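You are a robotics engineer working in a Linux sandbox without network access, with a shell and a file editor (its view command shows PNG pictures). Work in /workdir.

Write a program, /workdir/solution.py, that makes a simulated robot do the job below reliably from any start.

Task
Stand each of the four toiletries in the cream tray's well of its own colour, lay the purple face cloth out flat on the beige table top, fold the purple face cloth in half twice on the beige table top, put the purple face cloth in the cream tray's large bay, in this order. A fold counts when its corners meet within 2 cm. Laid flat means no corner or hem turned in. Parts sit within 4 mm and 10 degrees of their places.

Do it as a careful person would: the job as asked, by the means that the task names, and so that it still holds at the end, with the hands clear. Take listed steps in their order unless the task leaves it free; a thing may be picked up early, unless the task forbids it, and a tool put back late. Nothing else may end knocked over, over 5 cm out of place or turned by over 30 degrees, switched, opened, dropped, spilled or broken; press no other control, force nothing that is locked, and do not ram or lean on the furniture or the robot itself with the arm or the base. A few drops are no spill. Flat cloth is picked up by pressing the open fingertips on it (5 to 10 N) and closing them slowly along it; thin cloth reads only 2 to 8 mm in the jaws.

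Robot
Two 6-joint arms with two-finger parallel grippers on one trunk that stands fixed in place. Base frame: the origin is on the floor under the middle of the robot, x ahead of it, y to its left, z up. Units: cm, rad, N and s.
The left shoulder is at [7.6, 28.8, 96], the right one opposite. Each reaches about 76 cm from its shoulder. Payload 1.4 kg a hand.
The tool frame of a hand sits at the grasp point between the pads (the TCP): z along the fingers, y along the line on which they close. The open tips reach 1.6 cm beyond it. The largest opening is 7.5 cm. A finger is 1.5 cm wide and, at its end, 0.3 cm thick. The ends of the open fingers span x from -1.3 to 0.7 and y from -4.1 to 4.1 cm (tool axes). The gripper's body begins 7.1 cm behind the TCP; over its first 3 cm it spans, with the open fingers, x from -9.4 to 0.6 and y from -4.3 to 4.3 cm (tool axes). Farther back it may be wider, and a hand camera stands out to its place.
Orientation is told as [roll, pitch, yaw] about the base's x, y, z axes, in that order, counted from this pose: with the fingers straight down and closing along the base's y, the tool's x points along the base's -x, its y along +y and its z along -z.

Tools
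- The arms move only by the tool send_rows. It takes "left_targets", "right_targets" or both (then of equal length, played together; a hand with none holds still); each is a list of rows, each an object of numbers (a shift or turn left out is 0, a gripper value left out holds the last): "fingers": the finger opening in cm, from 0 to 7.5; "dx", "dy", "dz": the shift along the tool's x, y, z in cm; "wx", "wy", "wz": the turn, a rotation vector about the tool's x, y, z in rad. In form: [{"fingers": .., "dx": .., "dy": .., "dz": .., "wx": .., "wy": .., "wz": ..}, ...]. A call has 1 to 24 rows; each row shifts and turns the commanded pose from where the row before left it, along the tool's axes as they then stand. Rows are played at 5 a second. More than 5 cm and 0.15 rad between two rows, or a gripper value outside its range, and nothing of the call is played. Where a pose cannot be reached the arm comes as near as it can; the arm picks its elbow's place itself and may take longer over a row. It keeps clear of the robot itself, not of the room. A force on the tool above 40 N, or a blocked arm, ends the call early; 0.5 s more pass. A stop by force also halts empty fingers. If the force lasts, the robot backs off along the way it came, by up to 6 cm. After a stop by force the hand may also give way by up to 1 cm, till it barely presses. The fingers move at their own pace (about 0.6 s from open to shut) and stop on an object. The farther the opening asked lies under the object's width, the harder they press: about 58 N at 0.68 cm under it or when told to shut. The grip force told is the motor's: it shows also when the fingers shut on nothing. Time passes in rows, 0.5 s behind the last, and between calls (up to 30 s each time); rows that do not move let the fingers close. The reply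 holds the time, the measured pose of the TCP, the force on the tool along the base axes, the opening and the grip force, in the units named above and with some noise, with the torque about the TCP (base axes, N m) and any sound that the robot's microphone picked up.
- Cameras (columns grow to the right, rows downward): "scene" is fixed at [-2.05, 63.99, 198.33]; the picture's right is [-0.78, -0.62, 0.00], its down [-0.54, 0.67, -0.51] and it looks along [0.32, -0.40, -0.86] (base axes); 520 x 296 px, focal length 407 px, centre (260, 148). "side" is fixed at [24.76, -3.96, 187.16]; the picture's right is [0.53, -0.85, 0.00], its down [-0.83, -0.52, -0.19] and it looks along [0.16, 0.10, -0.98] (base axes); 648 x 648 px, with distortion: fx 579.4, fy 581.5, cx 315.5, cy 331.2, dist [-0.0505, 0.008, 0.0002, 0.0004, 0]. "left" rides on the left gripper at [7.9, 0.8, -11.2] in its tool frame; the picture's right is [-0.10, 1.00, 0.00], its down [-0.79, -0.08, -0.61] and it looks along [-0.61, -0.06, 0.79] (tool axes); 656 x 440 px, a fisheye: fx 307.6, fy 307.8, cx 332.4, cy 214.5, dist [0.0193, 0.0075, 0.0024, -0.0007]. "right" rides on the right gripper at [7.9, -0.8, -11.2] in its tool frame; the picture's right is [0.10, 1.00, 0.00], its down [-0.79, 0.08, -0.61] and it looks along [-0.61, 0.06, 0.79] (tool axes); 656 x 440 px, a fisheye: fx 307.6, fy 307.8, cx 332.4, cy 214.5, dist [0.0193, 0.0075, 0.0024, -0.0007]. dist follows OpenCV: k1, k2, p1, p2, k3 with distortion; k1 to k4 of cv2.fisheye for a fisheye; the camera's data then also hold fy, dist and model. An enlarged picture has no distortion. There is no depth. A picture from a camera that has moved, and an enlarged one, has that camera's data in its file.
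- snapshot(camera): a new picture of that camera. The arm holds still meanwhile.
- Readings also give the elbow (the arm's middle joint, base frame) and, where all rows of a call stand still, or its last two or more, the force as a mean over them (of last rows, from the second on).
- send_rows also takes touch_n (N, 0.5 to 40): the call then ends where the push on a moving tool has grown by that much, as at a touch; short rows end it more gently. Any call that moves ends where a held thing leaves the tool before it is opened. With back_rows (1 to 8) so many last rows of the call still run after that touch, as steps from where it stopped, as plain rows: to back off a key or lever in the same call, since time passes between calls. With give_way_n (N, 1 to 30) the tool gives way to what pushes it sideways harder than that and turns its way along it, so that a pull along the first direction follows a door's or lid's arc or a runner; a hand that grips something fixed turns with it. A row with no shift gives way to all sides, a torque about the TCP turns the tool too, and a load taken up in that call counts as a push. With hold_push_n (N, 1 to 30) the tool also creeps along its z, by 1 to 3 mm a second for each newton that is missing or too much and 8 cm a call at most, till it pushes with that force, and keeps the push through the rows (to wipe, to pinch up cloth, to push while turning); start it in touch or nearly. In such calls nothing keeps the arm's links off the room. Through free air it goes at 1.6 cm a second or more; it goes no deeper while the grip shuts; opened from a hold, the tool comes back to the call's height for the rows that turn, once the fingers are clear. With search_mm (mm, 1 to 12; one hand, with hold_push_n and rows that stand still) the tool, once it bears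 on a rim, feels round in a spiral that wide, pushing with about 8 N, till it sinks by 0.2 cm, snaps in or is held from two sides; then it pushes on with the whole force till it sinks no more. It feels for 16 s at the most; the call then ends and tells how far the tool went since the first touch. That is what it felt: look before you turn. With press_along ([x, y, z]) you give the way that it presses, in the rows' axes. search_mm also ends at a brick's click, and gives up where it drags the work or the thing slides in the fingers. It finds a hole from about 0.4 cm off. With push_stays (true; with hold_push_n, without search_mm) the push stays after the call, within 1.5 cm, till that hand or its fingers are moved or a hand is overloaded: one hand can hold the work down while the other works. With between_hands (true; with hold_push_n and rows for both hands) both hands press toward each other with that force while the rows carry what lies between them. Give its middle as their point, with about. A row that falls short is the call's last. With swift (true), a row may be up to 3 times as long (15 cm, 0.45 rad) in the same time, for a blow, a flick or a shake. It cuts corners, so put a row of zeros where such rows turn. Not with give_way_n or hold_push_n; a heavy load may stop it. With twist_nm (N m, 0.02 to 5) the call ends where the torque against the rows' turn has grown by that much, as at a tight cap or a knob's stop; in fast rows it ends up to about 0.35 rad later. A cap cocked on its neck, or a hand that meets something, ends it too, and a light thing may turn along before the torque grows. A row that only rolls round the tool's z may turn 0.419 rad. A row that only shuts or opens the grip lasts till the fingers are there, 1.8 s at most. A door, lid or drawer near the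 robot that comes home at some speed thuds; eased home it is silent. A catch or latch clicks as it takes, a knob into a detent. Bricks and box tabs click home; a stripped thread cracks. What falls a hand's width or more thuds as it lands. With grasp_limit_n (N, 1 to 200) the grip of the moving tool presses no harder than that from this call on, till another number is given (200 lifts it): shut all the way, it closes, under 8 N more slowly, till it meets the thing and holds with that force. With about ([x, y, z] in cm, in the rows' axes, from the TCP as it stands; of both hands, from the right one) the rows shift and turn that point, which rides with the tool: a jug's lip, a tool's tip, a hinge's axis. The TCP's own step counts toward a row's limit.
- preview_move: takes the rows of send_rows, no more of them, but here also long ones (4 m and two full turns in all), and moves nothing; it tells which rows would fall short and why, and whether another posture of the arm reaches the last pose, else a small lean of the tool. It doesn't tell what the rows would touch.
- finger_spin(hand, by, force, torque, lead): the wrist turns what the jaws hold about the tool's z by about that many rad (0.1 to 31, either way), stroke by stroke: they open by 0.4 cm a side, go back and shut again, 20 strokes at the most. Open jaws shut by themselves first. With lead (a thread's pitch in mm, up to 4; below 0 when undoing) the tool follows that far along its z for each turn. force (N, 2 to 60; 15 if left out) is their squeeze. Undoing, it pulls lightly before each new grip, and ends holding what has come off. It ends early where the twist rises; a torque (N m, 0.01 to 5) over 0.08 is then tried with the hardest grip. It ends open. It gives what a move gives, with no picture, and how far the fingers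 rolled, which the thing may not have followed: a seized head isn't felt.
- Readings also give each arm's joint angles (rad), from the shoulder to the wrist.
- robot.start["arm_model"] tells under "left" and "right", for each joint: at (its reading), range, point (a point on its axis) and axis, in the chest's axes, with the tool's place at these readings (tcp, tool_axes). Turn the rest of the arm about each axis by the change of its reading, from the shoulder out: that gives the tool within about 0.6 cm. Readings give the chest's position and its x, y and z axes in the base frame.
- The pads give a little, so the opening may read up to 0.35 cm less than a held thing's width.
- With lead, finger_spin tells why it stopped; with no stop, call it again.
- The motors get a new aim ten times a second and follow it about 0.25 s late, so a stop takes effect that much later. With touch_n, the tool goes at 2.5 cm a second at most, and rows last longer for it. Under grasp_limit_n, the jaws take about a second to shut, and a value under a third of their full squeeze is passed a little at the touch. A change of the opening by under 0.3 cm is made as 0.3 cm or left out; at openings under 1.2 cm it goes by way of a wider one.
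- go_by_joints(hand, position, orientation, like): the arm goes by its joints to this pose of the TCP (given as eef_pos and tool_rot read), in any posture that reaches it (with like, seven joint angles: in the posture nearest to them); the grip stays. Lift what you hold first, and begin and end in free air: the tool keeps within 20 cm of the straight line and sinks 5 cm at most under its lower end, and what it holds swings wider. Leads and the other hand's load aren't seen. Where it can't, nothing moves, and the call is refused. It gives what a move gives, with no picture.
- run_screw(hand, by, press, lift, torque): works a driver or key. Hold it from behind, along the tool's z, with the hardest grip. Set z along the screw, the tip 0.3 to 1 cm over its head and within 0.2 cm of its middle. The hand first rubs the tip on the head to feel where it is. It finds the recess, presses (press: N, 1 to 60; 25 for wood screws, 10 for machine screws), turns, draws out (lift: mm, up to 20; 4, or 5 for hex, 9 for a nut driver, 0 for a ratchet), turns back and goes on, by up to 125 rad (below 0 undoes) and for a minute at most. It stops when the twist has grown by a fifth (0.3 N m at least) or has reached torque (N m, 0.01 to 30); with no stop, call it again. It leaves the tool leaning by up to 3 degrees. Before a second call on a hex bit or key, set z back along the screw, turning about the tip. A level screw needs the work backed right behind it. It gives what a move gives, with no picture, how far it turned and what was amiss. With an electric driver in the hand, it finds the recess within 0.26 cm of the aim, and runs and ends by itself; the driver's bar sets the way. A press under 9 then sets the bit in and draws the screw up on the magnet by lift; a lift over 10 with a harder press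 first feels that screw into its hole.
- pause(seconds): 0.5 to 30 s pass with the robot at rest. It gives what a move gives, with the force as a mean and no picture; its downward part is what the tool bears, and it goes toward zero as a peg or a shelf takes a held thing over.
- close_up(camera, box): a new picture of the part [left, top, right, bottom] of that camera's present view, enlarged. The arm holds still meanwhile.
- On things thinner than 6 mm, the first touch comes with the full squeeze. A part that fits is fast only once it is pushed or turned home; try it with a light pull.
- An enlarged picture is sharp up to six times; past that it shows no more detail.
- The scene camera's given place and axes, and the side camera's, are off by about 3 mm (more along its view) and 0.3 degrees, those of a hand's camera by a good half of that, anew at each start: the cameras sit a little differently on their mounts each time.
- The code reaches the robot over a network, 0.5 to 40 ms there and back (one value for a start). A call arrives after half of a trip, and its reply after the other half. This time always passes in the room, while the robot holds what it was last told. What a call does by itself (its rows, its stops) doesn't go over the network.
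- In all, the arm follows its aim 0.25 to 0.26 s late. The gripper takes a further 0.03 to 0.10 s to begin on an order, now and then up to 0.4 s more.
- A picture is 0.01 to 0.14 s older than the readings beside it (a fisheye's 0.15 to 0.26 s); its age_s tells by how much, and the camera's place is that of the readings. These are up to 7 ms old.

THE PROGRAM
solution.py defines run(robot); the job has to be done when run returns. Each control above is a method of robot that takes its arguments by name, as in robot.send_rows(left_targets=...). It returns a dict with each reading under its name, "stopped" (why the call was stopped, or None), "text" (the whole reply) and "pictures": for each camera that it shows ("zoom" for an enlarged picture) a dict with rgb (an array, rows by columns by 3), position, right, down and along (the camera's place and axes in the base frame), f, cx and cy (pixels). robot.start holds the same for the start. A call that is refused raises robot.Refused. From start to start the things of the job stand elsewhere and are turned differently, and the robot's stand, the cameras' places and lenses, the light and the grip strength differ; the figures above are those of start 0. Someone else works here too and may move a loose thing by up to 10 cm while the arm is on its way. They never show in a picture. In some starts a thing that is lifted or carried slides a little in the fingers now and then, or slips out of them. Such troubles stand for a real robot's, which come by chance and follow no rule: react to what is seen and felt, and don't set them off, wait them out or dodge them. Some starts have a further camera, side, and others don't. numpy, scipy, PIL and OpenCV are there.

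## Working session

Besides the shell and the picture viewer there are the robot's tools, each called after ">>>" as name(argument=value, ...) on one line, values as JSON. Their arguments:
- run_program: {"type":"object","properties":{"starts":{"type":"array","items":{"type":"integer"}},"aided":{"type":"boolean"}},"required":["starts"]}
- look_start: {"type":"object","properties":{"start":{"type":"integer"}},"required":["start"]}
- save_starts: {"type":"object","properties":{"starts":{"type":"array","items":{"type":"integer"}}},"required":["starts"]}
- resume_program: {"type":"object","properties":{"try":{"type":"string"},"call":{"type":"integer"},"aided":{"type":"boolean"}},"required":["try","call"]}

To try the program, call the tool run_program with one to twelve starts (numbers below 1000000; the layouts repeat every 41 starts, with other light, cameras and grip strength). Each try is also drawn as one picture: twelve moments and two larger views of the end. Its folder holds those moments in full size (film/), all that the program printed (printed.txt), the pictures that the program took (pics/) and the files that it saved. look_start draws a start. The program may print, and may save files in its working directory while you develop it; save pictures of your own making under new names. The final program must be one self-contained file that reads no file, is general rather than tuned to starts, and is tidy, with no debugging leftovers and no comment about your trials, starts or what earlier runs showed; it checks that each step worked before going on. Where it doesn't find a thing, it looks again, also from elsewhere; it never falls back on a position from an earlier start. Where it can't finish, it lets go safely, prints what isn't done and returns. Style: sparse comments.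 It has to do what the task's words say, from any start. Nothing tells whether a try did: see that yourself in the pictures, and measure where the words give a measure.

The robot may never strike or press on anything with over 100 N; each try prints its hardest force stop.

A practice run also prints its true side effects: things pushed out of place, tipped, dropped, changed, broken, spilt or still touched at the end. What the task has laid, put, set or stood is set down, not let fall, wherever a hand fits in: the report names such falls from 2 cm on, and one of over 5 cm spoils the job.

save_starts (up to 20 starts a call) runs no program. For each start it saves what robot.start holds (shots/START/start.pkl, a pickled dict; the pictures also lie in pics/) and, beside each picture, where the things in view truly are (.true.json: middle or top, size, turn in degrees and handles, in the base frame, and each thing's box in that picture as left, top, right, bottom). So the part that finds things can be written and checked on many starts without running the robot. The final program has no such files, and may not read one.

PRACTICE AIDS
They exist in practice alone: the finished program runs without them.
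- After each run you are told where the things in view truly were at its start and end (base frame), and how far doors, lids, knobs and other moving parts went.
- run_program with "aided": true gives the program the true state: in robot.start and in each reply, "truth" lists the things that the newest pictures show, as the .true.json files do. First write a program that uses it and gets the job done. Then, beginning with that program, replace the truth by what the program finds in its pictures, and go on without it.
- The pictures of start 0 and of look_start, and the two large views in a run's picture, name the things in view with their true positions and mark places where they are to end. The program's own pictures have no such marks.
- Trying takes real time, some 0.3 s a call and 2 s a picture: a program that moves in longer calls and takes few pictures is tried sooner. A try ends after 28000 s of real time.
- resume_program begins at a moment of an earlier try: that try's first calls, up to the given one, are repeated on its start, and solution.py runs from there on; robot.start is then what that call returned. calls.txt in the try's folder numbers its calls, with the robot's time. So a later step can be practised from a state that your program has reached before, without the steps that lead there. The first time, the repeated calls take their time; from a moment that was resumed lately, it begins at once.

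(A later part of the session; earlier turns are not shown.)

```bash
cd /workdir; cat src/c_world.py
```

```text
def sides(half, count, inset):
    """Points along the four sides of a rectangle, with their outward directions."""
    points, outward = [], []
    for axis, sign in itertools.product((0, 1), (-1, 1)):
        side = np.zeros((count, 2))
        side[:, axis] = sign * half[axis]
        side[:, 1 - axis] = np.linspace(-1, 1, count) * (half[1 - axis] - inset)
        points.append(side)
        outward.append(np.tile(np.eye(2)[axis] * sign, (count, 1)))
    return np.concatenate(points), np.concatenate(outward)


def circle(count):
    return toward(np.linspace(0, 2 * np.pi, count, endpoint=False))


def kit_rim(count):
    points, outward = sides(KIT_HALF - 0.12, count, 1.5)
    return np.r_[points, points[:count] * [0, 1] + [5.75, 0]], np.r_[outward, outward[:count]]


def well(colour):
    return np.array([WELL_X, TOILETRIES[colour][2]])


def across(axis):
    u = unit(np.cross(axis, [1.0, 0, 0] if abs(axis[0]) < 0.7 else [0, 1.0, 0]))
    return np.array([u, np.cross(axis, u)])


def cylinder(colour, foot, axis, margin):
    r, h, _ = TOILETRIES[colour]
    ring = foot + circle(12) @ across(axis) * (r + margin)
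    return np.concatenate([ring + axis * s for s in (-margin, h / 2, h + margin)])


def strength(view, colour):
    weights = {'green': (-0.7, 1, -0.3), 'pink': (0.3, -1, 0.7), 'orange': (0, 1, -1), 'blue': (-1, 0, 1),
               'red': (1, -1, 0), 'purple': (0, -1, 1)}
    return view.rgb @ np.array(weights[colour], np.float32)


def best_pose(layers, corner, yaws):
    """Where a flat pattern scores highest. Layers: (map at 1 cm a cell from `corner`, points in the thing's frame)."""
    best, pad = (-1e9, None), 26
    layers = [(np.pad(m, pad), points) for m, points in layers]
    rows, cols = np.array(layers[0][0].shape) - 2 * pad
    for yaw in yaws:
        total = np.zeros((rows, cols), np.float32)
        for m, points in layers:
            for i, j in np.round(placed(np.array([pad, pad, yaw]), points)).astype(int):
                total += m[i:i + rows, j:j + cols] / len(points)
        i, j = np.unravel_index(total.argmax(), total.shape)
        if total[i, j] > best[0]:
            best = total[i, j], np.array([corner[0] + i, corner[1] + j, yaw])
    return best


def find_table(views):
    """The table's middle: where a bright, warm rectangle of its size ends on all sides."""
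    xy, total = np.stack(np.mgrid[-5:130:0.5, -75:135:0.5], -1), 0
    size = (2 * TABLE_SIZE).astype(int)
    for view, axis, sign in itertools.product(views, (0, 1), (-1, 1)):
        warmth = np.log(np.maximum(view.at(view.raw, lifted(xy, TABLE_Z)) @ [1, 0.5, -1], 0) + 15)
        fall = np.nan_to_num(np.clip(np.roll(warmth, 2 * sign, axis) - np.roll(warmth, -2 * sign, axis), -0.6, 0.9))
        fall = ndimage.uniform_filter1d(fall, size[1 - axis], 1 - axis, mode='constant')
        total = total + np.roll(fall, -sign * size[axis] // 2, axis)
    total = np.where((np.abs(xy - [60, 30]) < [14, 30]).all(-1), blur(total, 1.0), -9)
    return xy[np.unravel_index(total.argmax(), total.shape)]


def find_leaflet(views, table):
    """The pose of the leaflet on the table's far half, from the outline and the print of its sloping face."""
    xy = table[:2] + np.stack(np.mgrid[-8:40:0.5, -62:62:0.5], -1)
    heights, steps = [0, 3, 8, 13, 18, 23, LEAFLET_HEIGHT], []
    for view in views:
        light = np.log(blur(view.raw, 0.7) + 8)
        shades = np.where(view.hidden[..., None], np.nan, np.dstack([light.mean(2), 2.5 * (light[..., 2] - light[..., 0])]))
        cuts = np.array([view.at(shades, lifted(xy, TABLE_Z + h)) for h in heights])
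        steps.append([np.tanh(norm(np.roll(cuts, 1, axis) - np.roll(cuts, -1, axis)) / 0.12) for axis in (1, 2)])
    steps, (depth, width) = np.nansum(steps, 0) / (np.isfinite(steps).sum(0) + 0.3), LEAFLET_HALF
    behind = (xy[..., 0] > table[0] + 8) & (np.abs(xy[..., 1] - table[1]) < 38)
    layers = [(9.0 * behind, np.zeros((1, 2)))]
    for h, ahead, aside in zip(heights, *steps):
        row = np.c_[np.full(21, LEAFLET_SLOPE * h - depth), np.linspace(-1, 1, 21) * width]
        if h == 0:
            layers += [(1.5 * np.maximum(ahead - aside, 0), row), (-0.5 * (ahead + aside), row - [2, 0])]
        elif h == LEAFLET_HEIGHT:
            layers += [(np.maximum(ahead - aside, 0), row)]
        else:
            layers += [(0.5 * aside, row[::20]), (-0.15 * (ahead + aside), row[::20] * [1, 1.1]), (0.25 * blur(ahead + aside, 3), row[1:-1])]
    return best_pose([(blur(m, 1.0)[::2, ::2], points) for m, points in layers], xy[0, 0], rad(np.arange(-30, 31, 2)))[1]


class World:
    """A Kalman estimate of each arm's joint offsets and camera mount, and of the places of table and trays."""
    SLOT = {'left': 0, 'right': 12, 'table': 24, 'kit': 27, 'red': 30}
    SIZE = 33
    SLACK = np.array([0.006, 0.004, 0.004, 0.004, 0.006, 0.005])

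    def __init__(self, table):
        arm = [0.008, 0.008, 0.008, 0.04, 0.035, 0.05] + [0.003] * 3 + [0.18] * 3
        self.cov = np.diag(np.square(arm + arm + [2.5, 2.5, 0.002] + [1.0] * 6))
        self.x = np.zeros(self.SIZE)
        self.x[24:26] = table
        self.known, self.filled = set(), set()
        self.berth = 0.0
        self.loose = {}
        self.leaflet = None

    def pose(self, name, x=None):
        return (self.x if x is None else x)[self.SLOT[name]:][:3].copy()

    def offsets(self, name):
        return self.x[self.SLOT[name]:][:6]

    def put(self, name, pose, doubt=(1.0, 1.0, 0.05)):
        k = slice(self.SLOT[name], self.SLOT[name] + 3)
        self.x[k], self.cov[k], self.cov[:, k] = pose, 0, 0
        self.cov[k, k] = np.diag(np.square(doubt))
        self.known.add(name)

    def seat(self, colour):
        return lifted(placed(self.pose('kit'), well(colour)), FLOOR_Z)

    def toiletries(self):
        """Foot and axis of each toiletry that is known and in no hand."""
        return {**self.loose, **{colour: (self.seat(colour), UP) for colour in self.filled}}

    def on_table(self, xy):
        return -box_distance(within(self.pose('table'), xy), TABLE_SIZE / 2)

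    def ground(self, xy):
        trays = [(self.pose(n), half) for n, half in (('kit', KIT_HALF), ('red', RED_HALF)) if n in self.known]
        return FLOOR_Z if any(box_distance(within(pose, xy), half) < 0 for pose, half in trays) else TABLE_Z

    def digest(self, arm, view):
        """Corrects the view's place from the edges that it shows, and learns from them."""
        fit = Fit(self, arm, view)
        for colour, foot, axis in [(c, *at) for c, at in self.toiletries().items()] + ([arm.load()] if arm.held else []):
            view.hidden |= view.covered(cylinder(colour, foot, axis, 0.3))
        fit.table_edges()
        for name in ('kit', 'red'):
            if name not in self.known or fit.misses(name):
                fit = self.relocate(fit, name)
        for reach in (12, 6, 3):
            fit.solve(fit.lines + fit.tray_edges('kit', reach) + fit.tray_edges('red', reach), reach / 4)
        n = self.SIZE
        self.x, self.cov, arm.slack = fit.x[:n], fit.cov[:n, :n], fit.x[n:]
        view.fit = fit
        view.confirms = {name for name in self.known if fit.agreement(name) > 0.5}
        return view

    def relocate(self, fit, name):
        """Puts a tray where the view shows it, if its edges bear that out. Gives the fit to go on with."""
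        pose, before = self.search(fit.view, name), (self.x.copy(), self.cov.copy(), set(self.known))
        if pose is None:
            return fit
        self.put(name, pose)
        trial = Fit(self, fit.arm, fit.view)
        trial.table_edges()
        if trial.best_agreement(name, (12, 6, 3)) > (0.6 if name == 'kit' else 0.25):
            return trial
        self.x, self.cov, self.known = before
        fit.set(fit.x)
        return fit

    def from_leaflet(self, xy, z=TABLE_Z):
        """Distance to the leaflet, which leans back from its foot."""
        if self.leaflet is None:
            return np.full(np.shape(xy)[:-1], 99.0)
        local = within(self.leaflet, xy)
        ahead = 0.9 * (LEAFLET_SLOPE * (z - TABLE_Z) - LEAFLET_HALF[0] - local[..., 0])
        return np.maximum(np.maximum(ahead, z - TABLE_Z - LEAFLET_HEIGHT - 0.5), np.abs(local[..., 1]) - LEAFLET_HALF[1] - 1)

    def clearance(self, points, ignore=()):
        """Distance from each point to the nearest thing above the table top."""
        xy, z = points[..., :2], points[..., 2]

        def prism(aside, top):
            return norm(np.maximum(np.stack([aside, z - top], -1), 0)) + np.minimum(np.maximum(aside, z - top), 0)

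        gaps = [prism(xy[..., 0] - PLATE[0], PLATE[2]), self.from_leaflet(xy, z)]
        beside = within(self.pose('table'), xy) + TABLE_SIZE / 2
        gaps += [prism(np.maximum(beside[..., 1] + 5, 8 - beside[..., 0]), 88), prism(np.maximum(beside[..., 1] + 11, 17.5 - beside[..., 0]), 114)]
        if 'kit' in self.known:
            local = within(self.pose('kit'), xy)
            walls = np.minimum(np.abs(box_distance(local, KIT_HALF - 0.15)), box_distance(local - [5.75, 0], [0, KIT_HALF[1]]))
            gaps.append(prism(walls - 0.15, RIM_Z))
        if 'red' in self.known and 'red' not in ignore:
            gaps.append(prism(box_distance(within(self.pose('red'), xy), RED_HALF), 75.2))
        for colour, (foot, axis) in self.toiletries().items():
            if colour not in ignore:
                (r, h, _), along = TOILETRIES[colour], (points - foot) @ axis
                gaps.append(box_distance(np.stack([norm(points - foot - along[..., None] * axis), along - h / 2], -1), [r, h / 2]) - self.berth)
        return np.min(gaps, 0)

    def search(self, view, name):
        corner = self.pose('table')[:2] - TABLE_SIZE / 2
        grid = corner + np.stack(np.mgrid[0:66:0.25, 0:121:0.25], -1)
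        near = (norm(grid - view.origin[:2]) < 42)

        def flat(image, z):
            return np.nan_to_num(view.at(image, lifted(grid, z))) * near

        def coarse(m, sigma=2.0):
            return blur(m, sigma)[::4, ::4]

        if name == 'red':
            red, table = (coarse(flat(m, 75.0)) for m in (view.colour('red'), view.table))
            score, pose = best_pose([(red - table, sides([7.0, 7.0], 12, 0)[0]), (table - 2 * red, sides([9.2, 9.2], 12, 0)[0])],
                                    corner, rad(np.arange(-45, 45, 3)))
            return pose if score > 0.95 else None
        light = flat(np.log(view.grey + 5), RIM_Z)
        ridge = np.clip((light - cv2.morphologyEx(light, cv2.MORPH_OPEN, np.ones((5, 5)))) / 0.12, 0, 1)
        ridge = coarse(ridge * grown(flat(view.plain, RIM_Z) > 0.9, -1))
        layers = [(6 * np.minimum(ridge - blur(ridge, 2.0), 0.2), kit_rim(20)[0])]
        for colour in sorted(set(TOILETRIES) - self.filled):
            layers.append((coarse(flat(view.colour(colour) & ~view.hidden, 75.7)), well(colour) + circle(12) * (TOILETRIES[colour][0] + 0.3)))
        score, pose = best_pose(layers, corner, rad(np.arange(0, 360, 3)))
        return pose if score > 0.4 + 0.2 * (len(layers) - 1) else None


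class Fit:
    """One view's part in the estimate: the state of the world with this view's joint slack appended."""

    def __init__(self, world, arm, view):
        self.world, self.arm, self.view = world, arm, view
        n = world.SIZE
        self.prior = np.r_[world.x, np.zeros(6)]
        self.cov = np.diag(np.r_[np.zeros(n), world.SLACK ** 2])
        self.cov[:n, :n] = world.cov
        for name in ('kit', 'red'):
            k = world.SLOT[name] + np.arange(3)
            self.cov[k, k] += np.square([0.05, 0.05, 0.002])
        self.information = np.linalg.inv(self.cov)
        self.lines = []
        self.set(self.prior)

    def set(self, x):
        arm, view, k = self.arm, self.view, self.world.SLOT[self.arm.name]
        self.x = x
        p, R = arm.corrected(x[k:k + 6], x[-6:])
        view.origin = p + R @ (arm.read_R.T @ (view.read_origin - arm.read_p) + x[k + 9:k + 12])
        view.axes = R @ turn(x[k + 6:k + 9]) @ arm.read_R.T @ view.read_axes
        _, _, points, axes = arm.kin.forward(arm.read_q + x[k:k + 6] + x[-6:])
        self.motion = np.zeros((6, len(x)))
        self.motion[:, k:k + 6] = self.motion[:, -6:] = np.c_[axes, np.cross(axes, view.origin - points)].T
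        self.motion[3:, k:k + 6] -= arm.zeroing
        self.motion[:3, k + 6:k + 9] = self.motion[3:, k + 9:k + 12] = R

    def misfit(self, name, points, outward, rays):
        """Angles between rays and the edges they should lie on, and their change with the state."""
        pose, view = self.world.pose(name, self.x), self.view
        at = lifted(placed(pose, points), points[:, 2])
        along = lifted(left_of(placed(pose, outward) - pose[:2]), 0)
        d = rays @ view.axes.T
        normal = unit(np.cross(at - view.origin, along))
        if name == 'table':
            at = view.origin + d * ((TABLE_Z - view.origin[2]) / np.minimum(d[:, 2], -0.1))[:, None]
        push = normal / norm(at - view.origin)[:, None]
        J = np.c_[np.cross(d, normal), push] @ self.motion
        J[:, self.world.SLOT[name]:][:, :3] = -np.c_[push[:, :2], (push[:, :2] * left_of(at[:, :2] - pose[:2])).sum(1)]
        pixels = view.focal[0] / view.zoom(at)
        return (normal * d).sum(1) * pixels, J * pixels[:, None]

    def solve(self, groups, scale):
        groups = [g for g in groups if len(g[1])]
        for _ in range(5 if groups else 0):
            H, g = self.information.copy(), self.information @ (self.prior - self.x)
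            for group in groups:
                r, J = self.misfit(*group)
                weight = 1 / (1 + (r / scale) ** 2) / 1.3 ** 2
                H += J.T @ (J * weight[:, None])
                g -= J.T @ (r * weight)
            self.cov = np.linalg.inv(H)
            self.set(self.x + self.cov @ g)

    def table_edges(self):
        """Takes for each side of the table the best straight run of edge with no table top beyond it."""
        view = self.view
        grey = np.clip(view.grey, 0, 255).astype(np.uint8)
        v, u = np.nonzero(cv2.Canny(grey, 30, 60, L2gradient=True))
        fall = -unit(np.stack([cv2.Sobel(blur(view.grey, 1), cv2.CV_32F, *d)[v, u] for d in ((1, 0), (0, 1))], -1))
        uv = np.c_[u, v] + 0.5
        top = blobs(grown(view.table, -2) & (view.value > 100), 400)
        top = grown(sum(top[:3], np.zeros(grey.shape)) > 0, 2)
        dimmed = sample(view.grey, uv + 4 * fall) / sample(view.grey, uv - 4 * fall)
        keep = (sample(top, uv - 4 * fall) > 0.9) & (dimmed < np.where(sample(view.coolness, uv + 4 * fall) > 0.02, 0.85, 0.5))
        keep &= (view.rays(uv)[:, 2] < -0.33) & (sample(view.hidden, uv + 3 * fall) < 0.1)
        uv, fall = uv[keep], fall[keep]
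        if len(uv) < 30:
            return
        xy = view.on_plane(uv, TABLE_Z)
        tangent = unit(view.on_plane(uv + left_of(fall), TABLE_Z) - xy)
        facing = left_of(tangent) * np.sign(((view.on_plane(uv + fall, TABLE_Z) - xy) * left_of(tangent)).sum(1))[:, None]
        rays, rng = view.local_rays(uv), np.random.default_rng(0)
        found = []
        for outward in np.r_[np.eye(2), -np.eye(2)]:
            point = outward * TABLE_SIZE / 2
            points, outwards = np.tile([*point, TABLE_Z], (len(uv), 1)), np.tile(outward, (len(uv), 1))
            r, J = self.misfit('table', points, outwards, rays)
            spread = np.sqrt(((J @ self.cov) * J).sum(1))
            by_stand = (outward[0] < 0) & ((view.origin[0] < PLATE[0] + 6) | (xy[:, 0] < PLATE[0] + 1.5))
            k = np.nonzero((facing @ outward > 0.9) & (np.abs(r) < 3 * spread + 2) & ~by_stand)[0]
            if len(k) < 40:
                continue
            normals = unit(np.cross(*rays[rng.choice(k, (2, 200))]))
            support = np.abs(normals @ rays[k].T) * view.focal[0] < 1.0
            along = np.abs(unit(np.cross(normals @ view.axes.T, UP))[:, :2] @ outward) < 0.2
            k = k[support[(support.sum(1) * along).argmax()]]
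            if len(k) < 40 or not along.any():
                continue
            centre = xy[k].mean(0)
            across = np.linalg.svd(xy[k] - centre)[2][1]
            beyond = xy[k] + 5 * across * np.sign(across @ outward)
            behind = np.nan_to_num(view.at(top, lifted(beyond, TABLE_Z))).mean()
            coloured = np.nan_to_num(sample(view.colour('red') | view.colour('purple'), uv[k] + 4 * fall[k])).mean()
            if behind < 0.3 and coloured < 0.3:
                k = k[np.argsort(xy[k] @ left_of(outward))][::max(3, len(k) // 40)]
                at = lifted(xy[k], TABLE_Z)
                exact, ok = view.edges(view.grey, at, lifted(np.tile(outward, (len(k), 1)), 0), 2, 3)
                found.append(('table', points[k][ok], outwards[k][ok], view.local_rays(exact[ok])))
        for line in sorted(found, key=lambda g: -len(g[1])):
            r, J = self.misfit(*line)
            if len(r) >= 10 and r @ np.linalg.solve(J @ self.cov @ J.T + np.eye(len(r)), r) < len(r) + 25:
                self.lines.append(line)
                self.solve(self.lines, 100.0)

    def tray_model(self, name):
        """Edges to look for: (image, points, outward, least response, width if it is a line)."""
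        view = self.view
        eye = within(self.world.pose(name, self.x), view.origin)
        if name == 'red':
            points, outward = sides([RED_HALF, RED_HALF], 14, 1.5)
            z = np.where(((eye - points) * outward).sum(1) > 0, TABLE_Z, 75.2)
            return [(strength(view, 'red'), lifted(points, z), outward, 12, 0)]
        points, outward = kit_rim(20)
        model = [(np.log(view.grey + 5), lifted(points, RIM_Z), outward, 0.03, 0.32)]
        for colour in sorted(set(TOILETRIES) - self.world.filled):
            r, out = TOILETRIES[colour][0], circle(24)
            far = (((well(colour) + out * r - eye) * out).sum(1) > 0)[:, None]
            points = well(colour) + out * (r + np.where(far, 0.52, 0.14))
            image = view.rgb @ np.array([1, 0, -1], np.float32) if colour == 'orange' else strength(view, colour)
            model.append((image, lifted(points, RING_Z), np.where(far, out, -out), 6, 0))
        return model

    def tray_edges(self, name, reach):
        view, pose, groups = self.view, self.world.pose(name, self.x), []
        self.expected = 0
        for image, points, outward, least, ridge in self.tray_model(name) if name in self.world.known else []:
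            at = lifted(placed(pose, points), points[:, 2])
            direction = lifted(placed(pose, outward) - pose[:2], 0)
            uv, ok = view.edges(image, at, direction, reach, least, ridge)
            clear = (norm(at - view.origin) < 55) & (view.at(view.hidden, at) < 0.1)
            if ridge:
                clear &= view.at(grown(view.plain, -3), at) > 0.9
            elif name == 'red':
                clear &= view.at(view.table, at + direction) > 0.9
            ok &= clear
            self.expected += clear.sum()
            groups.append((name, points[ok], outward[ok], view.local_rays(uv[ok])))
        return groups

    def agreement(self, name):
        """The share of a tray's edges in plain view that lie where they should."""
        good = sum((np.abs(self.misfit(*g)[0]) < 1.5).sum() for g in self.tray_edges(name, 3) if len(g[1]))
        return good / max(self.expected, 25)

    def best_agreement(self, name, reaches):
        """The agreement that the estimate could be brought to; it is left as it was."""
        before, cov = self.x, self.cov
        for reach in reaches:
            self.solve(self.lines + self.tray_edges(name, reach), reach / 4)
        agreement, self.cov = self.agreement(name), cov
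        self.set(before)
        return agreement

    def misses(self, name):
        """Whether the tray's place is in view but the tray is not there."""
        return self.best_agreement(name, (12, 5)) < 0.45 and self.expected > 25
```

```bash
cd /workdir; cat src/e_arm.py src/f_bot.py
```

```text
def hand_shape(opening):
    """Balls (x, y, z, radius) that cover the hand and the space that its fingers close over, in tool axes."""
    balls = [(x, side * (opening / 2 + 0.08 * back), 1.6 - back, 0.3) for back in (0.3, 1.6, 3.1, 4.6, 6.1, 7.6)
             for x in np.linspace(0.4, -0.9 - 0.5 * back, 2 + int(back / 2.5)) for side in np.linspace(-1, 1, 9 if back < 2 else 3)]
    balls += [(x, y, -8.1, 1.0) for x in np.linspace(-8.4, -0.4, 5) for y in np.linspace(-3.6, 3.6, 5)]
    balls += [(x, y, -11.5, 2.2) for x in (-7.4, -4.4, -1.4) for y in (-4, 0, 4)]
    return np.array(balls + [(-4.1, 0, -15, 4.5), (-4.1, 0, -21, 5), (3.5, 0, -13, 2), (7.9, 0, -11.2, 2.8)])


class Arm:
    """One arm's readings, and where its hand truly is once the joint offsets are allowed for."""
    GIVE = np.array([0, 0.24, 0.17, 0.45, 1.2, 0]) / 1000

    def __init__(self, name, start, world):
        self.name, self.world = name, world
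        self.kin = Kinematics(start['arm_model'][name], np.array(start['chest position']))
        self.slack, self.tint, self.held, self.aim = np.zeros(6), None, None, None
        # The offsets tilt the hand but leave its grasp point true at a pose in the middle of the reach.
        self.middle = self.kin.inverse(lifted(self.kin.base + [33, 0], 90), DOWN)[0]
        p, _, points, axes = self.kin.forward(self.middle)
        self.zeroing, self.middle_sag = np.cross(axes, p - points).T, self.sag(self.middle)
        self.read(start)

    def read(self, reply):
        n = self.name
        self.read_p = np.array(reply[n + '_eef_pos'], float)
        self.read_R = Rotation.from_euler('xyz', reply[n + '_tool_rot']).as_matrix() @ DOWN
        self.read_q = np.array(reply[n + '_joint angles'])[Kinematics.JOINTS]
        self.opening = reply[n + '_opening']
        self.force = np.array(reply.get(n + '_mean force', reply[n + '_contact_force']))

    def sag(self, q):
        """How far the hand's weight bends each joint."""
        p, R, points, axes = self.kin.forward(q)
        return self.GIVE * (np.cross(UP, p + R @ [-2, 0, -13] - points) * axes).sum(1)

    def error(self, q, offsets, slack):
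        """The shift and turn from the pose that is read at these joint angles to the true one."""
        true = q + offsets + slack + self.sag(q) - self.middle_sag
        p, R, _, _ = self.kin.forward(np.array([q, true, self.middle, self.middle + offsets]))
        return p[1] - p[0] - (p[3] - p[2]), R[1] @ R[0].T

    def corrected(self, offsets, slack):
        shift, rotation = self.error(self.read_q, offsets, slack)
        return self.read_p + shift, rotation @ self.read_R

    @property
    def pose(self):
        return self.corrected(self.world.offsets(self.name), self.slack)

    @property
    def tip(self):
        p, R = self.pose
        return p + R @ TIP

    def joints(self):
        return self.kin.refine(*self.pose, self.read_q, 3)[0]

    def heading(self, p):
        return bearing(np.asarray(p)[..., :2] - self.kin.base)

    def as_read(self, p, R):
        """What the readings will be when the hand truly has this pose."""
        offsets = self.world.offsets(self.name)
        q, margin = self.kin.inverse(p, R)
        shift, rotation = self.error(q - offsets if margin > -0.5 else self.read_q, offsets, self.slack)
        return p - shift, rotation.T @ R

    def load(self):
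        colour, foot, axis = self.held
        p, R = self.pose
        return colour, p + R @ foot, R @ axis

    def hold(self, colour, foot, axis):
        p, R = self.pose
        self.held = colour, R.T @ (foot - p), R.T @ axis

    def notice_slide(self, opening_before):
        """Fingers that have closed further on their load have slid from its body to its cap."""
        if self.held and self.opening < opening_before - 0.3:
            colour, foot, axis = self.held
            self.held = colour, foot - axis * max(TOILETRIES[colour][1] + 0.5 + foot @ axis, 0), axis
            return True
        return False

    def holds(self):
        """Whether the fingers still have the toiletry, if only by its cap."""
        return self.opening > 2 * TOILETRIES[self.held[0]][0] * CAP_SHARE - 0.5

    def balls(self, q, opening):
        p, R, joints, _ = self.kin.forward(q)
        shape = hand_shape(opening)
        forearm = joints[..., 3:4, :] + (joints[..., 2:3, :] - joints[..., 3:4, :]) * np.linspace(0, 1, 5)[:, None]
        centres = np.concatenate([p[..., None, :] + shape[:, :3] @ flipped(R), forearm], -2)
        return centres, np.r_[shape[:, 3], [4.5] * 5]

    def solve(self, p, R, elbow):
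        """Joint angles for these poses, and which of them are within easy reach."""
        q, margin = self.kin.inverse(p, R)
        read = q - self.world.offsets(self.name)
        free = np.minimum(read - self.kin.range[:, 0], self.kin.range[:, 1] - read).min(-1)
        return q, (np.minimum(margin, free) > 0.04) & (q[..., 2] > elbow)

    def gaps(self, q, opening, ignore=(), flying=False):
        """The clearance of hand and forearm. When `flying`, the fingertips and the load must keep off the table too."""
        centres, radii = self.balls(q, opening)
        gaps = self.world.clearance(centres, ignore) - radii
        gaps = np.where((radii > 0.5) | flying, np.minimum(gaps, centres[..., 2] - radii - TABLE_Z), gaps).min(-1)
        stand = np.maximum(centres[..., 0] - PLATE[0], centres[..., 2] - PLATE[2]) - radii
        gaps = np.where(stand.min(-1) > 1.2, gaps, np.minimum(gaps, -1))
        if flying and self.held:
            p, R = self.kin.forward(q)[:2]
            hull = p[..., None, :] + cylinder(*self.held, 0) @ flipped(R)
            gaps = np.minimum(gaps, np.minimum(self.world.clearance(hull, ignore), hull[..., 2] - TABLE_Z - 1).min(-1))
        return gaps

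    def room(self, p, R, opening, ignore=(), elbow=0.8, flying=False):
        """The clearance at these poses; far below zero where they are out of easy reach."""
        q, good = self.solve(p, R, elbow)
        room = np.full(good.shape, -99.0)
        if good.any():
            room[good] = self.gaps(q[good], opening, ignore, flying)
        return room

    def column(self, q, levels):
        """Joint angles that raise the hand from `q` to each level, drawn in and leaned out only as the reach demands."""
        p, R = self.kin.forward(q)[:2]
        pull, lean = (a.ravel() for a in np.meshgrid([0, 0.7, 1.5, 2.5, 4, 6, 8, 11, 14, 18], rad([0, 6, 14, 25])))
        out = lifted(toward(self.heading(p)), 0)
        raised, good = self.solve(lifted(p - pull[:, None] * out, 0) + levels[:, None, None] * UP,
                                  turn(lean[:, None] * np.cross(out, UP)) @ R, 0.7)
        best = np.where(good, pull + 25 * lean, np.inf).argmin(1)
        column = [q]
        for k, level in enumerate(levels):
            column.append(raised[k, best[k]] if level > p[2] + 0.3 and good[k].any() else column[-1])
        return np.array(column[1:])

    def route(self, p, R, opening, step):
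        """Poses that lead to the goal as low as there is room for; None if every way is blocked."""
        goal, margin = self.kin.inverse(p, R)
        if margin < -0.05:
            return None
        levels = min(self.pose[0][2], p[2]) + np.array([0, 1.2, 2.5, 4, 5.5, 7.5, 9.5, 12, 14.5, 17, 20, 23])
        ends = [self.column(q, np.minimum(levels, 103)) for q in (self.joints(), goal)]
        tucked = [np.tile(self.kin.inverse(lifted(self.kin.base + 15 * toward(a), 99), tool(a))[0], (len(levels), 1))
                  for a in (self.heading(self.pose[0]), self.heading(p), self.heading(p) - 0.5 * np.sign(self.kin.base[1]))]
        for detour in ([], tucked[:2], tucked[::2]):
            stops = ends[:1] + detour + ends[1:]
            grid = np.concatenate([np.linspace(a, b, 2 + int(np.abs(b - a).max() / 0.035))[:-1] for a, b in zip(stops, stops[1:])] + [ends[1][None]])
            places, axes = self.kin.forward(grid)[:2]
            way = cheapest_way(places, self.gaps(grid, opening, flying=True), 0.04 if self.held else 0.004)
            if way:
                return thinned([(places[node], axes[node]) for node in way[:-1]] + [(p, R)], step)
        return None


def cheapest_way(places, gaps, dread):
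    """Nodes (stage, level) through a grid of hand places, from the foot of its first column to the foot of its last."""
    risk = np.maximum(2.6 - gaps, 0) ** 2 + dread * (places[..., 2] - TABLE_Z) + 1e6 * (gaps < 0.25)
    climb = [0.25 * (places[i, :, 2] - places[i, 0, 2]) + np.cumsum(np.maximum(min(gaps[i, 0], 0.5) - 0.3 - gaps[i], 0)) * fear
             for i, fear in ((0, 100), (-1, 1e6))]
    total, came = climb[0] + np.minimum(risk[0], 30), []
    levels = np.arange(len(total))
    for stage in risk[1:]:
        options = total + np.where(np.abs(levels[:, None] - levels) > 1, np.inf, 0.15 * np.abs(levels[:, None] - levels))
        came.append(options.argmin(1))
        total = options.min(1) + stage
    total += climb[1]
    if total.min() > 1e5:
        return None
    way = [total.argmin()]
    for before in came[::-1]:
        way.insert(0, before[way[0]])
    return [(0, k) for k in range(way[0])] + list(enumerate(way)) + [(len(came), k) for k in range(way[-1] - 1, -1, -1)]


def rows_between(a, b, step):
    return max(norm(b[0] - a[0]) / step, norm(rotvec(a[1].T @ b[1])) / 0.14)


def thinned(poses, step):
    """Leaves out the poses that one straight row passes anyway."""
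    kept = poses[:1]
    for pose, following in zip(poses[1:], poses[2:]):
        stray = norm(np.cross(pose[0] - kept[-1][0], unit(following[0] - kept[-1][0])))
        if rows_between(kept[-1], following, step) > 0.97 or stray > 0.4:
            kept.append(pose)
    return kept[1:] + poses[-1:]


class Trouble(Exception):
    """A step did not work; the caller looks again and has another try."""


class Hopeless(Exception):
    """Further tries would not help."""


class Bot:
    """Moves the hands to true poses and takes corrected pictures."""

    def __init__(self, robot):
        pictures = robot.start['pictures']
        self.room_views = [FixedView(pictures[name]) for name in ('scene', 'side') if name in pictures]
        self.robot, self.world = robot, World(find_table(self.room_views))
        self.left, self.right = self.arms = [Arm(n, robot.start, self.world) for n in ('left', 'right')]
        self.stopped, self.forced = None, False

    def other(self, arm):
        return self.right if arm is self.left else self.left

    def send(self, rows, **options):
        try:
            reply = self.robot.send_rows(**{arm.name + '_targets': r for arm, r in rows.items()}, **options)
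        except self.robot.Refused as refusal:
            raise Trouble(f'refused: {refusal}')
        openings = [arm.opening for arm in self.arms]
        for arm in self.arms:
            arm.read(reply)
        self.stopped = reply['stopped'] or next((str(v) for k, v in reply.items() if 'out of reach' in k), None)
        self.forced = bool(reply['stopped']) and 'held thing' not in self.stopped
        trace('send', self, rows, reply)
        if any([arm.notice_slide(opening) for arm, opening in zip(self.arms, openings)]):
            raise Trouble('the load has slid in the fingers')
        return self.stopped is None

    def play(self, paths, step=4.0, fingers=None, rest=0, press=False, **options):
        """Runs the hands together through lists of poses, with one opening or one for the start and for each pose.
        With `press` the next move starts from this one's aim."""
        aims = {arm: [arm.aim or (arm.read_p, arm.read_R)] + [arm.as_read(*pose) for pose in path] for arm, path in paths.items()}
        rows, firsts = {arm: [] for arm in aims}, []
        for i in range(max(map(len, aims.values())) - 1):
            legs = {arm: (a[min(i, len(a) - 1)], a[min(i + 1, len(a) - 1)]) for arm, a in aims.items()}
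            need = max(rows_between(a, b, step) for a, b in legs.values())
            firsts.append(max(map(len, rows.values())))
            for arm, (a, b) in legs.items():
                p, R = blend(a, b, np.linspace(0, 1, math.ceil(need) + 1)) if need > 0.003 else ([], [])
                for k in range(len(p) - 1):
                    values = np.r_[R[k].T @ (p[k + 1] - p[k]), rotvec(R[k].T @ R[k + 1])]
                    rows[arm].append(dict(zip(('dx', 'dy', 'dz', 'wx', 'wy', 'wz'), values.tolist())))
        for arm, r in rows.items():
            end = len(r)
            r += [{} for _ in range(max(rest, not r))]
            for k, opening in zip(firsts + [end], [] if fingers is None else np.atleast_1d(fingers)):
                r[k]['fingers'] = float(opening)
            arm.aim = None
        for i in range(0, len(r), 24):
            if not self.send({arm: r[i:i + 24] for arm, r in rows.items()}, **options):
                return False
        for arm in aims:
            arm.aim = aims[arm][-1] if press else None
        return True

    def move(self, arm, p, R=None, **options):
        return self.play({arm: [(np.asarray(p, float), arm.pose[1] if R is None else R)]}, **options)

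    def rise(self, heights, **options):
        """Raises hands to these heights, {arm: z}."""
        paths = {}
        for arm, z in heights.items():
            levels = np.linspace(arm.pose[0][2], z, 2 + int(max(z - arm.pose[0][2], 0) / 2.4))[1:]
            paths[arm] = list(zip(*arm.kin.forward(arm.column(arm.joints(), levels))[:2]))
        return self.play(paths, **options)

    def grip(self, arms, opening, rest=1):
        self.send({arm: [{'fingers': float(opening)}] + [{} for _ in range(rest)] for arm in arms})

    def go(self, goals, fingers=None, rest=1):
        """Takes hands to poses in free air along planned ways; one after the other if they hinder each other."""
        def astray(arm):
            return norm(arm.pose[0] - goals[arm][0]) > 2.0 or norm(rotvec(arm.pose[1].T @ goals[arm][1])) > 0.15

        cramped = fingers is not None and any(arm.gaps(arm.joints(), fingers) < 1 and fingers > arm.opening + 0.3 for arm in goals)
        for attempt, arms in enumerate([list(goals)] + [[arm] for arm in goals] * 2):
            if attempt and not astray(arms[0]):
                continue
            step = 3.0 if any(arm.held for arm in arms) else 4.6
            paths = {arm: arm.route(*goals[arm], max(arm.opening, 0 if cramped else fingers or 0), step) for arm in arms}
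            for arm, path in paths.items():
                arm.slack = np.zeros(6)
                if path is None:
                    raise Trouble(f'no free way for the {arm.name} hand')
            self.play(paths, step, None if cramped else fingers, rest)
            if self.forced:
                raise Trouble(f'stopped on the way: {self.stopped}')
        if any(astray(arm) for arm in goals):
            raise Trouble(f'a hand falls short: {self.stopped}')
        if cramped:
            self.grip(goals, fingers, 2)

    def settle(self, arm, p, R, within=0.1):
        """Repeats a short move till the soft joints have got there."""
        for _ in range(4):
            self.move(arm, p, R, step=2.5, rest=1)
            if norm(arm.pose[0] - p) < within or self.stopped:
                break

    def park(self, *arms):
        goals = {}
        for arm in arms:
            heading = 1.0 * np.sign(arm.kin.base[1])
            p = lifted(arm.kin.base + 19 * toward(heading), 99.0)
            if norm(arm.pose[0] - p) > 3:
                goals[arm] = p, tool(heading)
        if goals:
            self.go(goals, rest=0)

    def make_way(self, arm, *places):
        other = self.other(arm)
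        if any(np.sign(other.kin.base[1]) * (other.pose[0][1] - p[1]) < 32 for p in places):
            self.park(other)

    def look(self, arm):
        view = View(self.robot.snapshot(camera=arm.name)['pictures'][arm.name], arm.tint)
        arm.tint = view.tint
        other = self.other(arm)
        view.hidden |= view.behind(*other.balls(other.joints(), other.opening))
        self.world.digest(arm, view)
        trace('look', self, arm, view)
        return view

    def lookout(self, arm, target, turned=0.0, ahead=14.0, height=98.0):
        """A free pose whose camera has `target` in plain view, about `ahead` cm in front of it."""
        heading = arm.heading(target)
        yaw, lean, away, z = (a.ravel() for a in np.meshgrid(heading + turned + rad([0, -20, 20, -45, 45, -70, 70]), rad([0, 15, 30]),
                                                             [ahead, ahead + 6, ahead + 13, ahead + 21], [height, height - 4]))
        R = tool(yaw, lean)
        p = lifted(target[:2] - toward(yaw) * (away + 20 * lean)[:, None], z) - (R @ CAMERA) * [1, 1, 0]
        cost = np.abs(yaw - heading - turned) + lean + (away - ahead) / 10 + (height - z) / 10
        cost[arm.room(p, R, 7.5, flying=True) < 2] = np.inf
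        if not np.isfinite(cost.min()):
            raise Trouble(f'no place to look from for the {arm.name} hand')
        return p[cost.argmin()], R[cost.argmin()]

    def watch(self, targets, turned=0.0, ahead=14.0):
        """Views of places on the table, {arm: xy}."""
        goals = {arm: self.lookout(arm, np.asarray(xy, float), turned, ahead) for arm, xy in targets.items()}
        if len(goals) == 2 and norm(goals[self.left][0] - goals[self.right][0]) < 30:
            return [view for arm in goals for view in self.watch({arm: targets[arm]}, turned, ahead)]
        if len(goals) == 1:
            self.make_way(*goals.keys(), *(g[0] for g in goals.values()))
        self.go(goals, None if any(arm.held for arm in goals) else 7.5, rest=2)
        return [self.look(arm) for arm in goals]

    def scan(self, first=(), turned=0.0):
        """Views of the places `first`, then of all the table, one after another."""
        right_edge = self.world.pose('table')[1] - TABLE_SIZE[1] / 2
        columns = right_edge + np.array([14, 36, 58, 80, 100])
        for x, y in [xy[:2] for xy in first] + [(38, y) for y in columns] + [(60, y) for y in columns[::-1]]:
            try:
                yield from self.watch({self.left if y > 3 else self.right: [x, y]}, turned)
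            except Trouble:
                continue
```

```bash
cd /workdir; cat runs/073_start362/printed.txt | cut -c1-230 | grep -n -E "look|shift|trouble" | sed -n 1,60p
```

```text
(no output)
```

```bash
cd /workdir; ls runs | tail -12; ls runs/$(ls runs | grep ^073 | grep 362); sed -n 1,230p src/x_trace.py | grep -n "look" 
```

```text
072_start309
072_start310
073_start334
073_start338
073_start339
073_start340
073_start356
073_start357
073_start359
073_start361
073_start362
073_start363
c01_o.png
c02_n.png
c03_o.png
c04_n.png
c05_n.png
c06_o.png
c07_n.png
c08_o.png
c09_n.png
c10_o.png
c11_o.png
c12_n.png
c13_o.png
c14_o.png
c15_n.png
c16_o.png
c17_o.png
c18_n.png
c19_n.png
c20_n.png
c21_o.png
c22_n.png
c23_n.png
calls.txt
film
film.png
log.txt
o01.pkl
o03.pkl
o06.pkl
o08.pkl
o10.pkl
o11.pkl
o13.pkl
o14.pkl
o16.pkl
o17.pkl
o21.pkl
pics
printed.txt
solution.py
v001.pkl
v002.pkl
v003.pkl
v004.pkl
v005.pkl
v006.pkl
v007.pkl
v008.pkl
v009.pkl
v010.pkl
v011.pkl
v012.pkl
v013.pkl
v014.pkl
v015.pkl
v016.pkl
v017.pkl
v018.pkl
v019.pkl
v020.pkl
v021.pkl
v022.pkl
v023.pkl
v024.pkl
v025.pkl
v026.pkl
v027.pkl
v028.pkl
v029.pkl
v030.pkl
v031.pkl
v032.pkl
v033.pkl
v034.pkl
v035.pkl
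v036.pkl
v037.pkl
v038.pkl
v039.pkl
v040.pkl
v041.pkl
v042.pkl
v043.pkl
v044.pkl
55:    elif kind == 'look':
59:        say(' look', _S['n'], arm.name, [len(g[1]) for g in v.fit.lines], v.confirms, 'kit', W.pose('kit'), 'red', W.pose('red'), 'sl', np.degrees(arm.slack).round(1), 'real', round(time.time() - _S['t0']))
112:        if _S.get('filming'): [bot.look(m) for m in bot.arms]
129:        close, middle = Outline([bot.look(arm)], arm.tip, 20), corners[:, k].mean(0)
```

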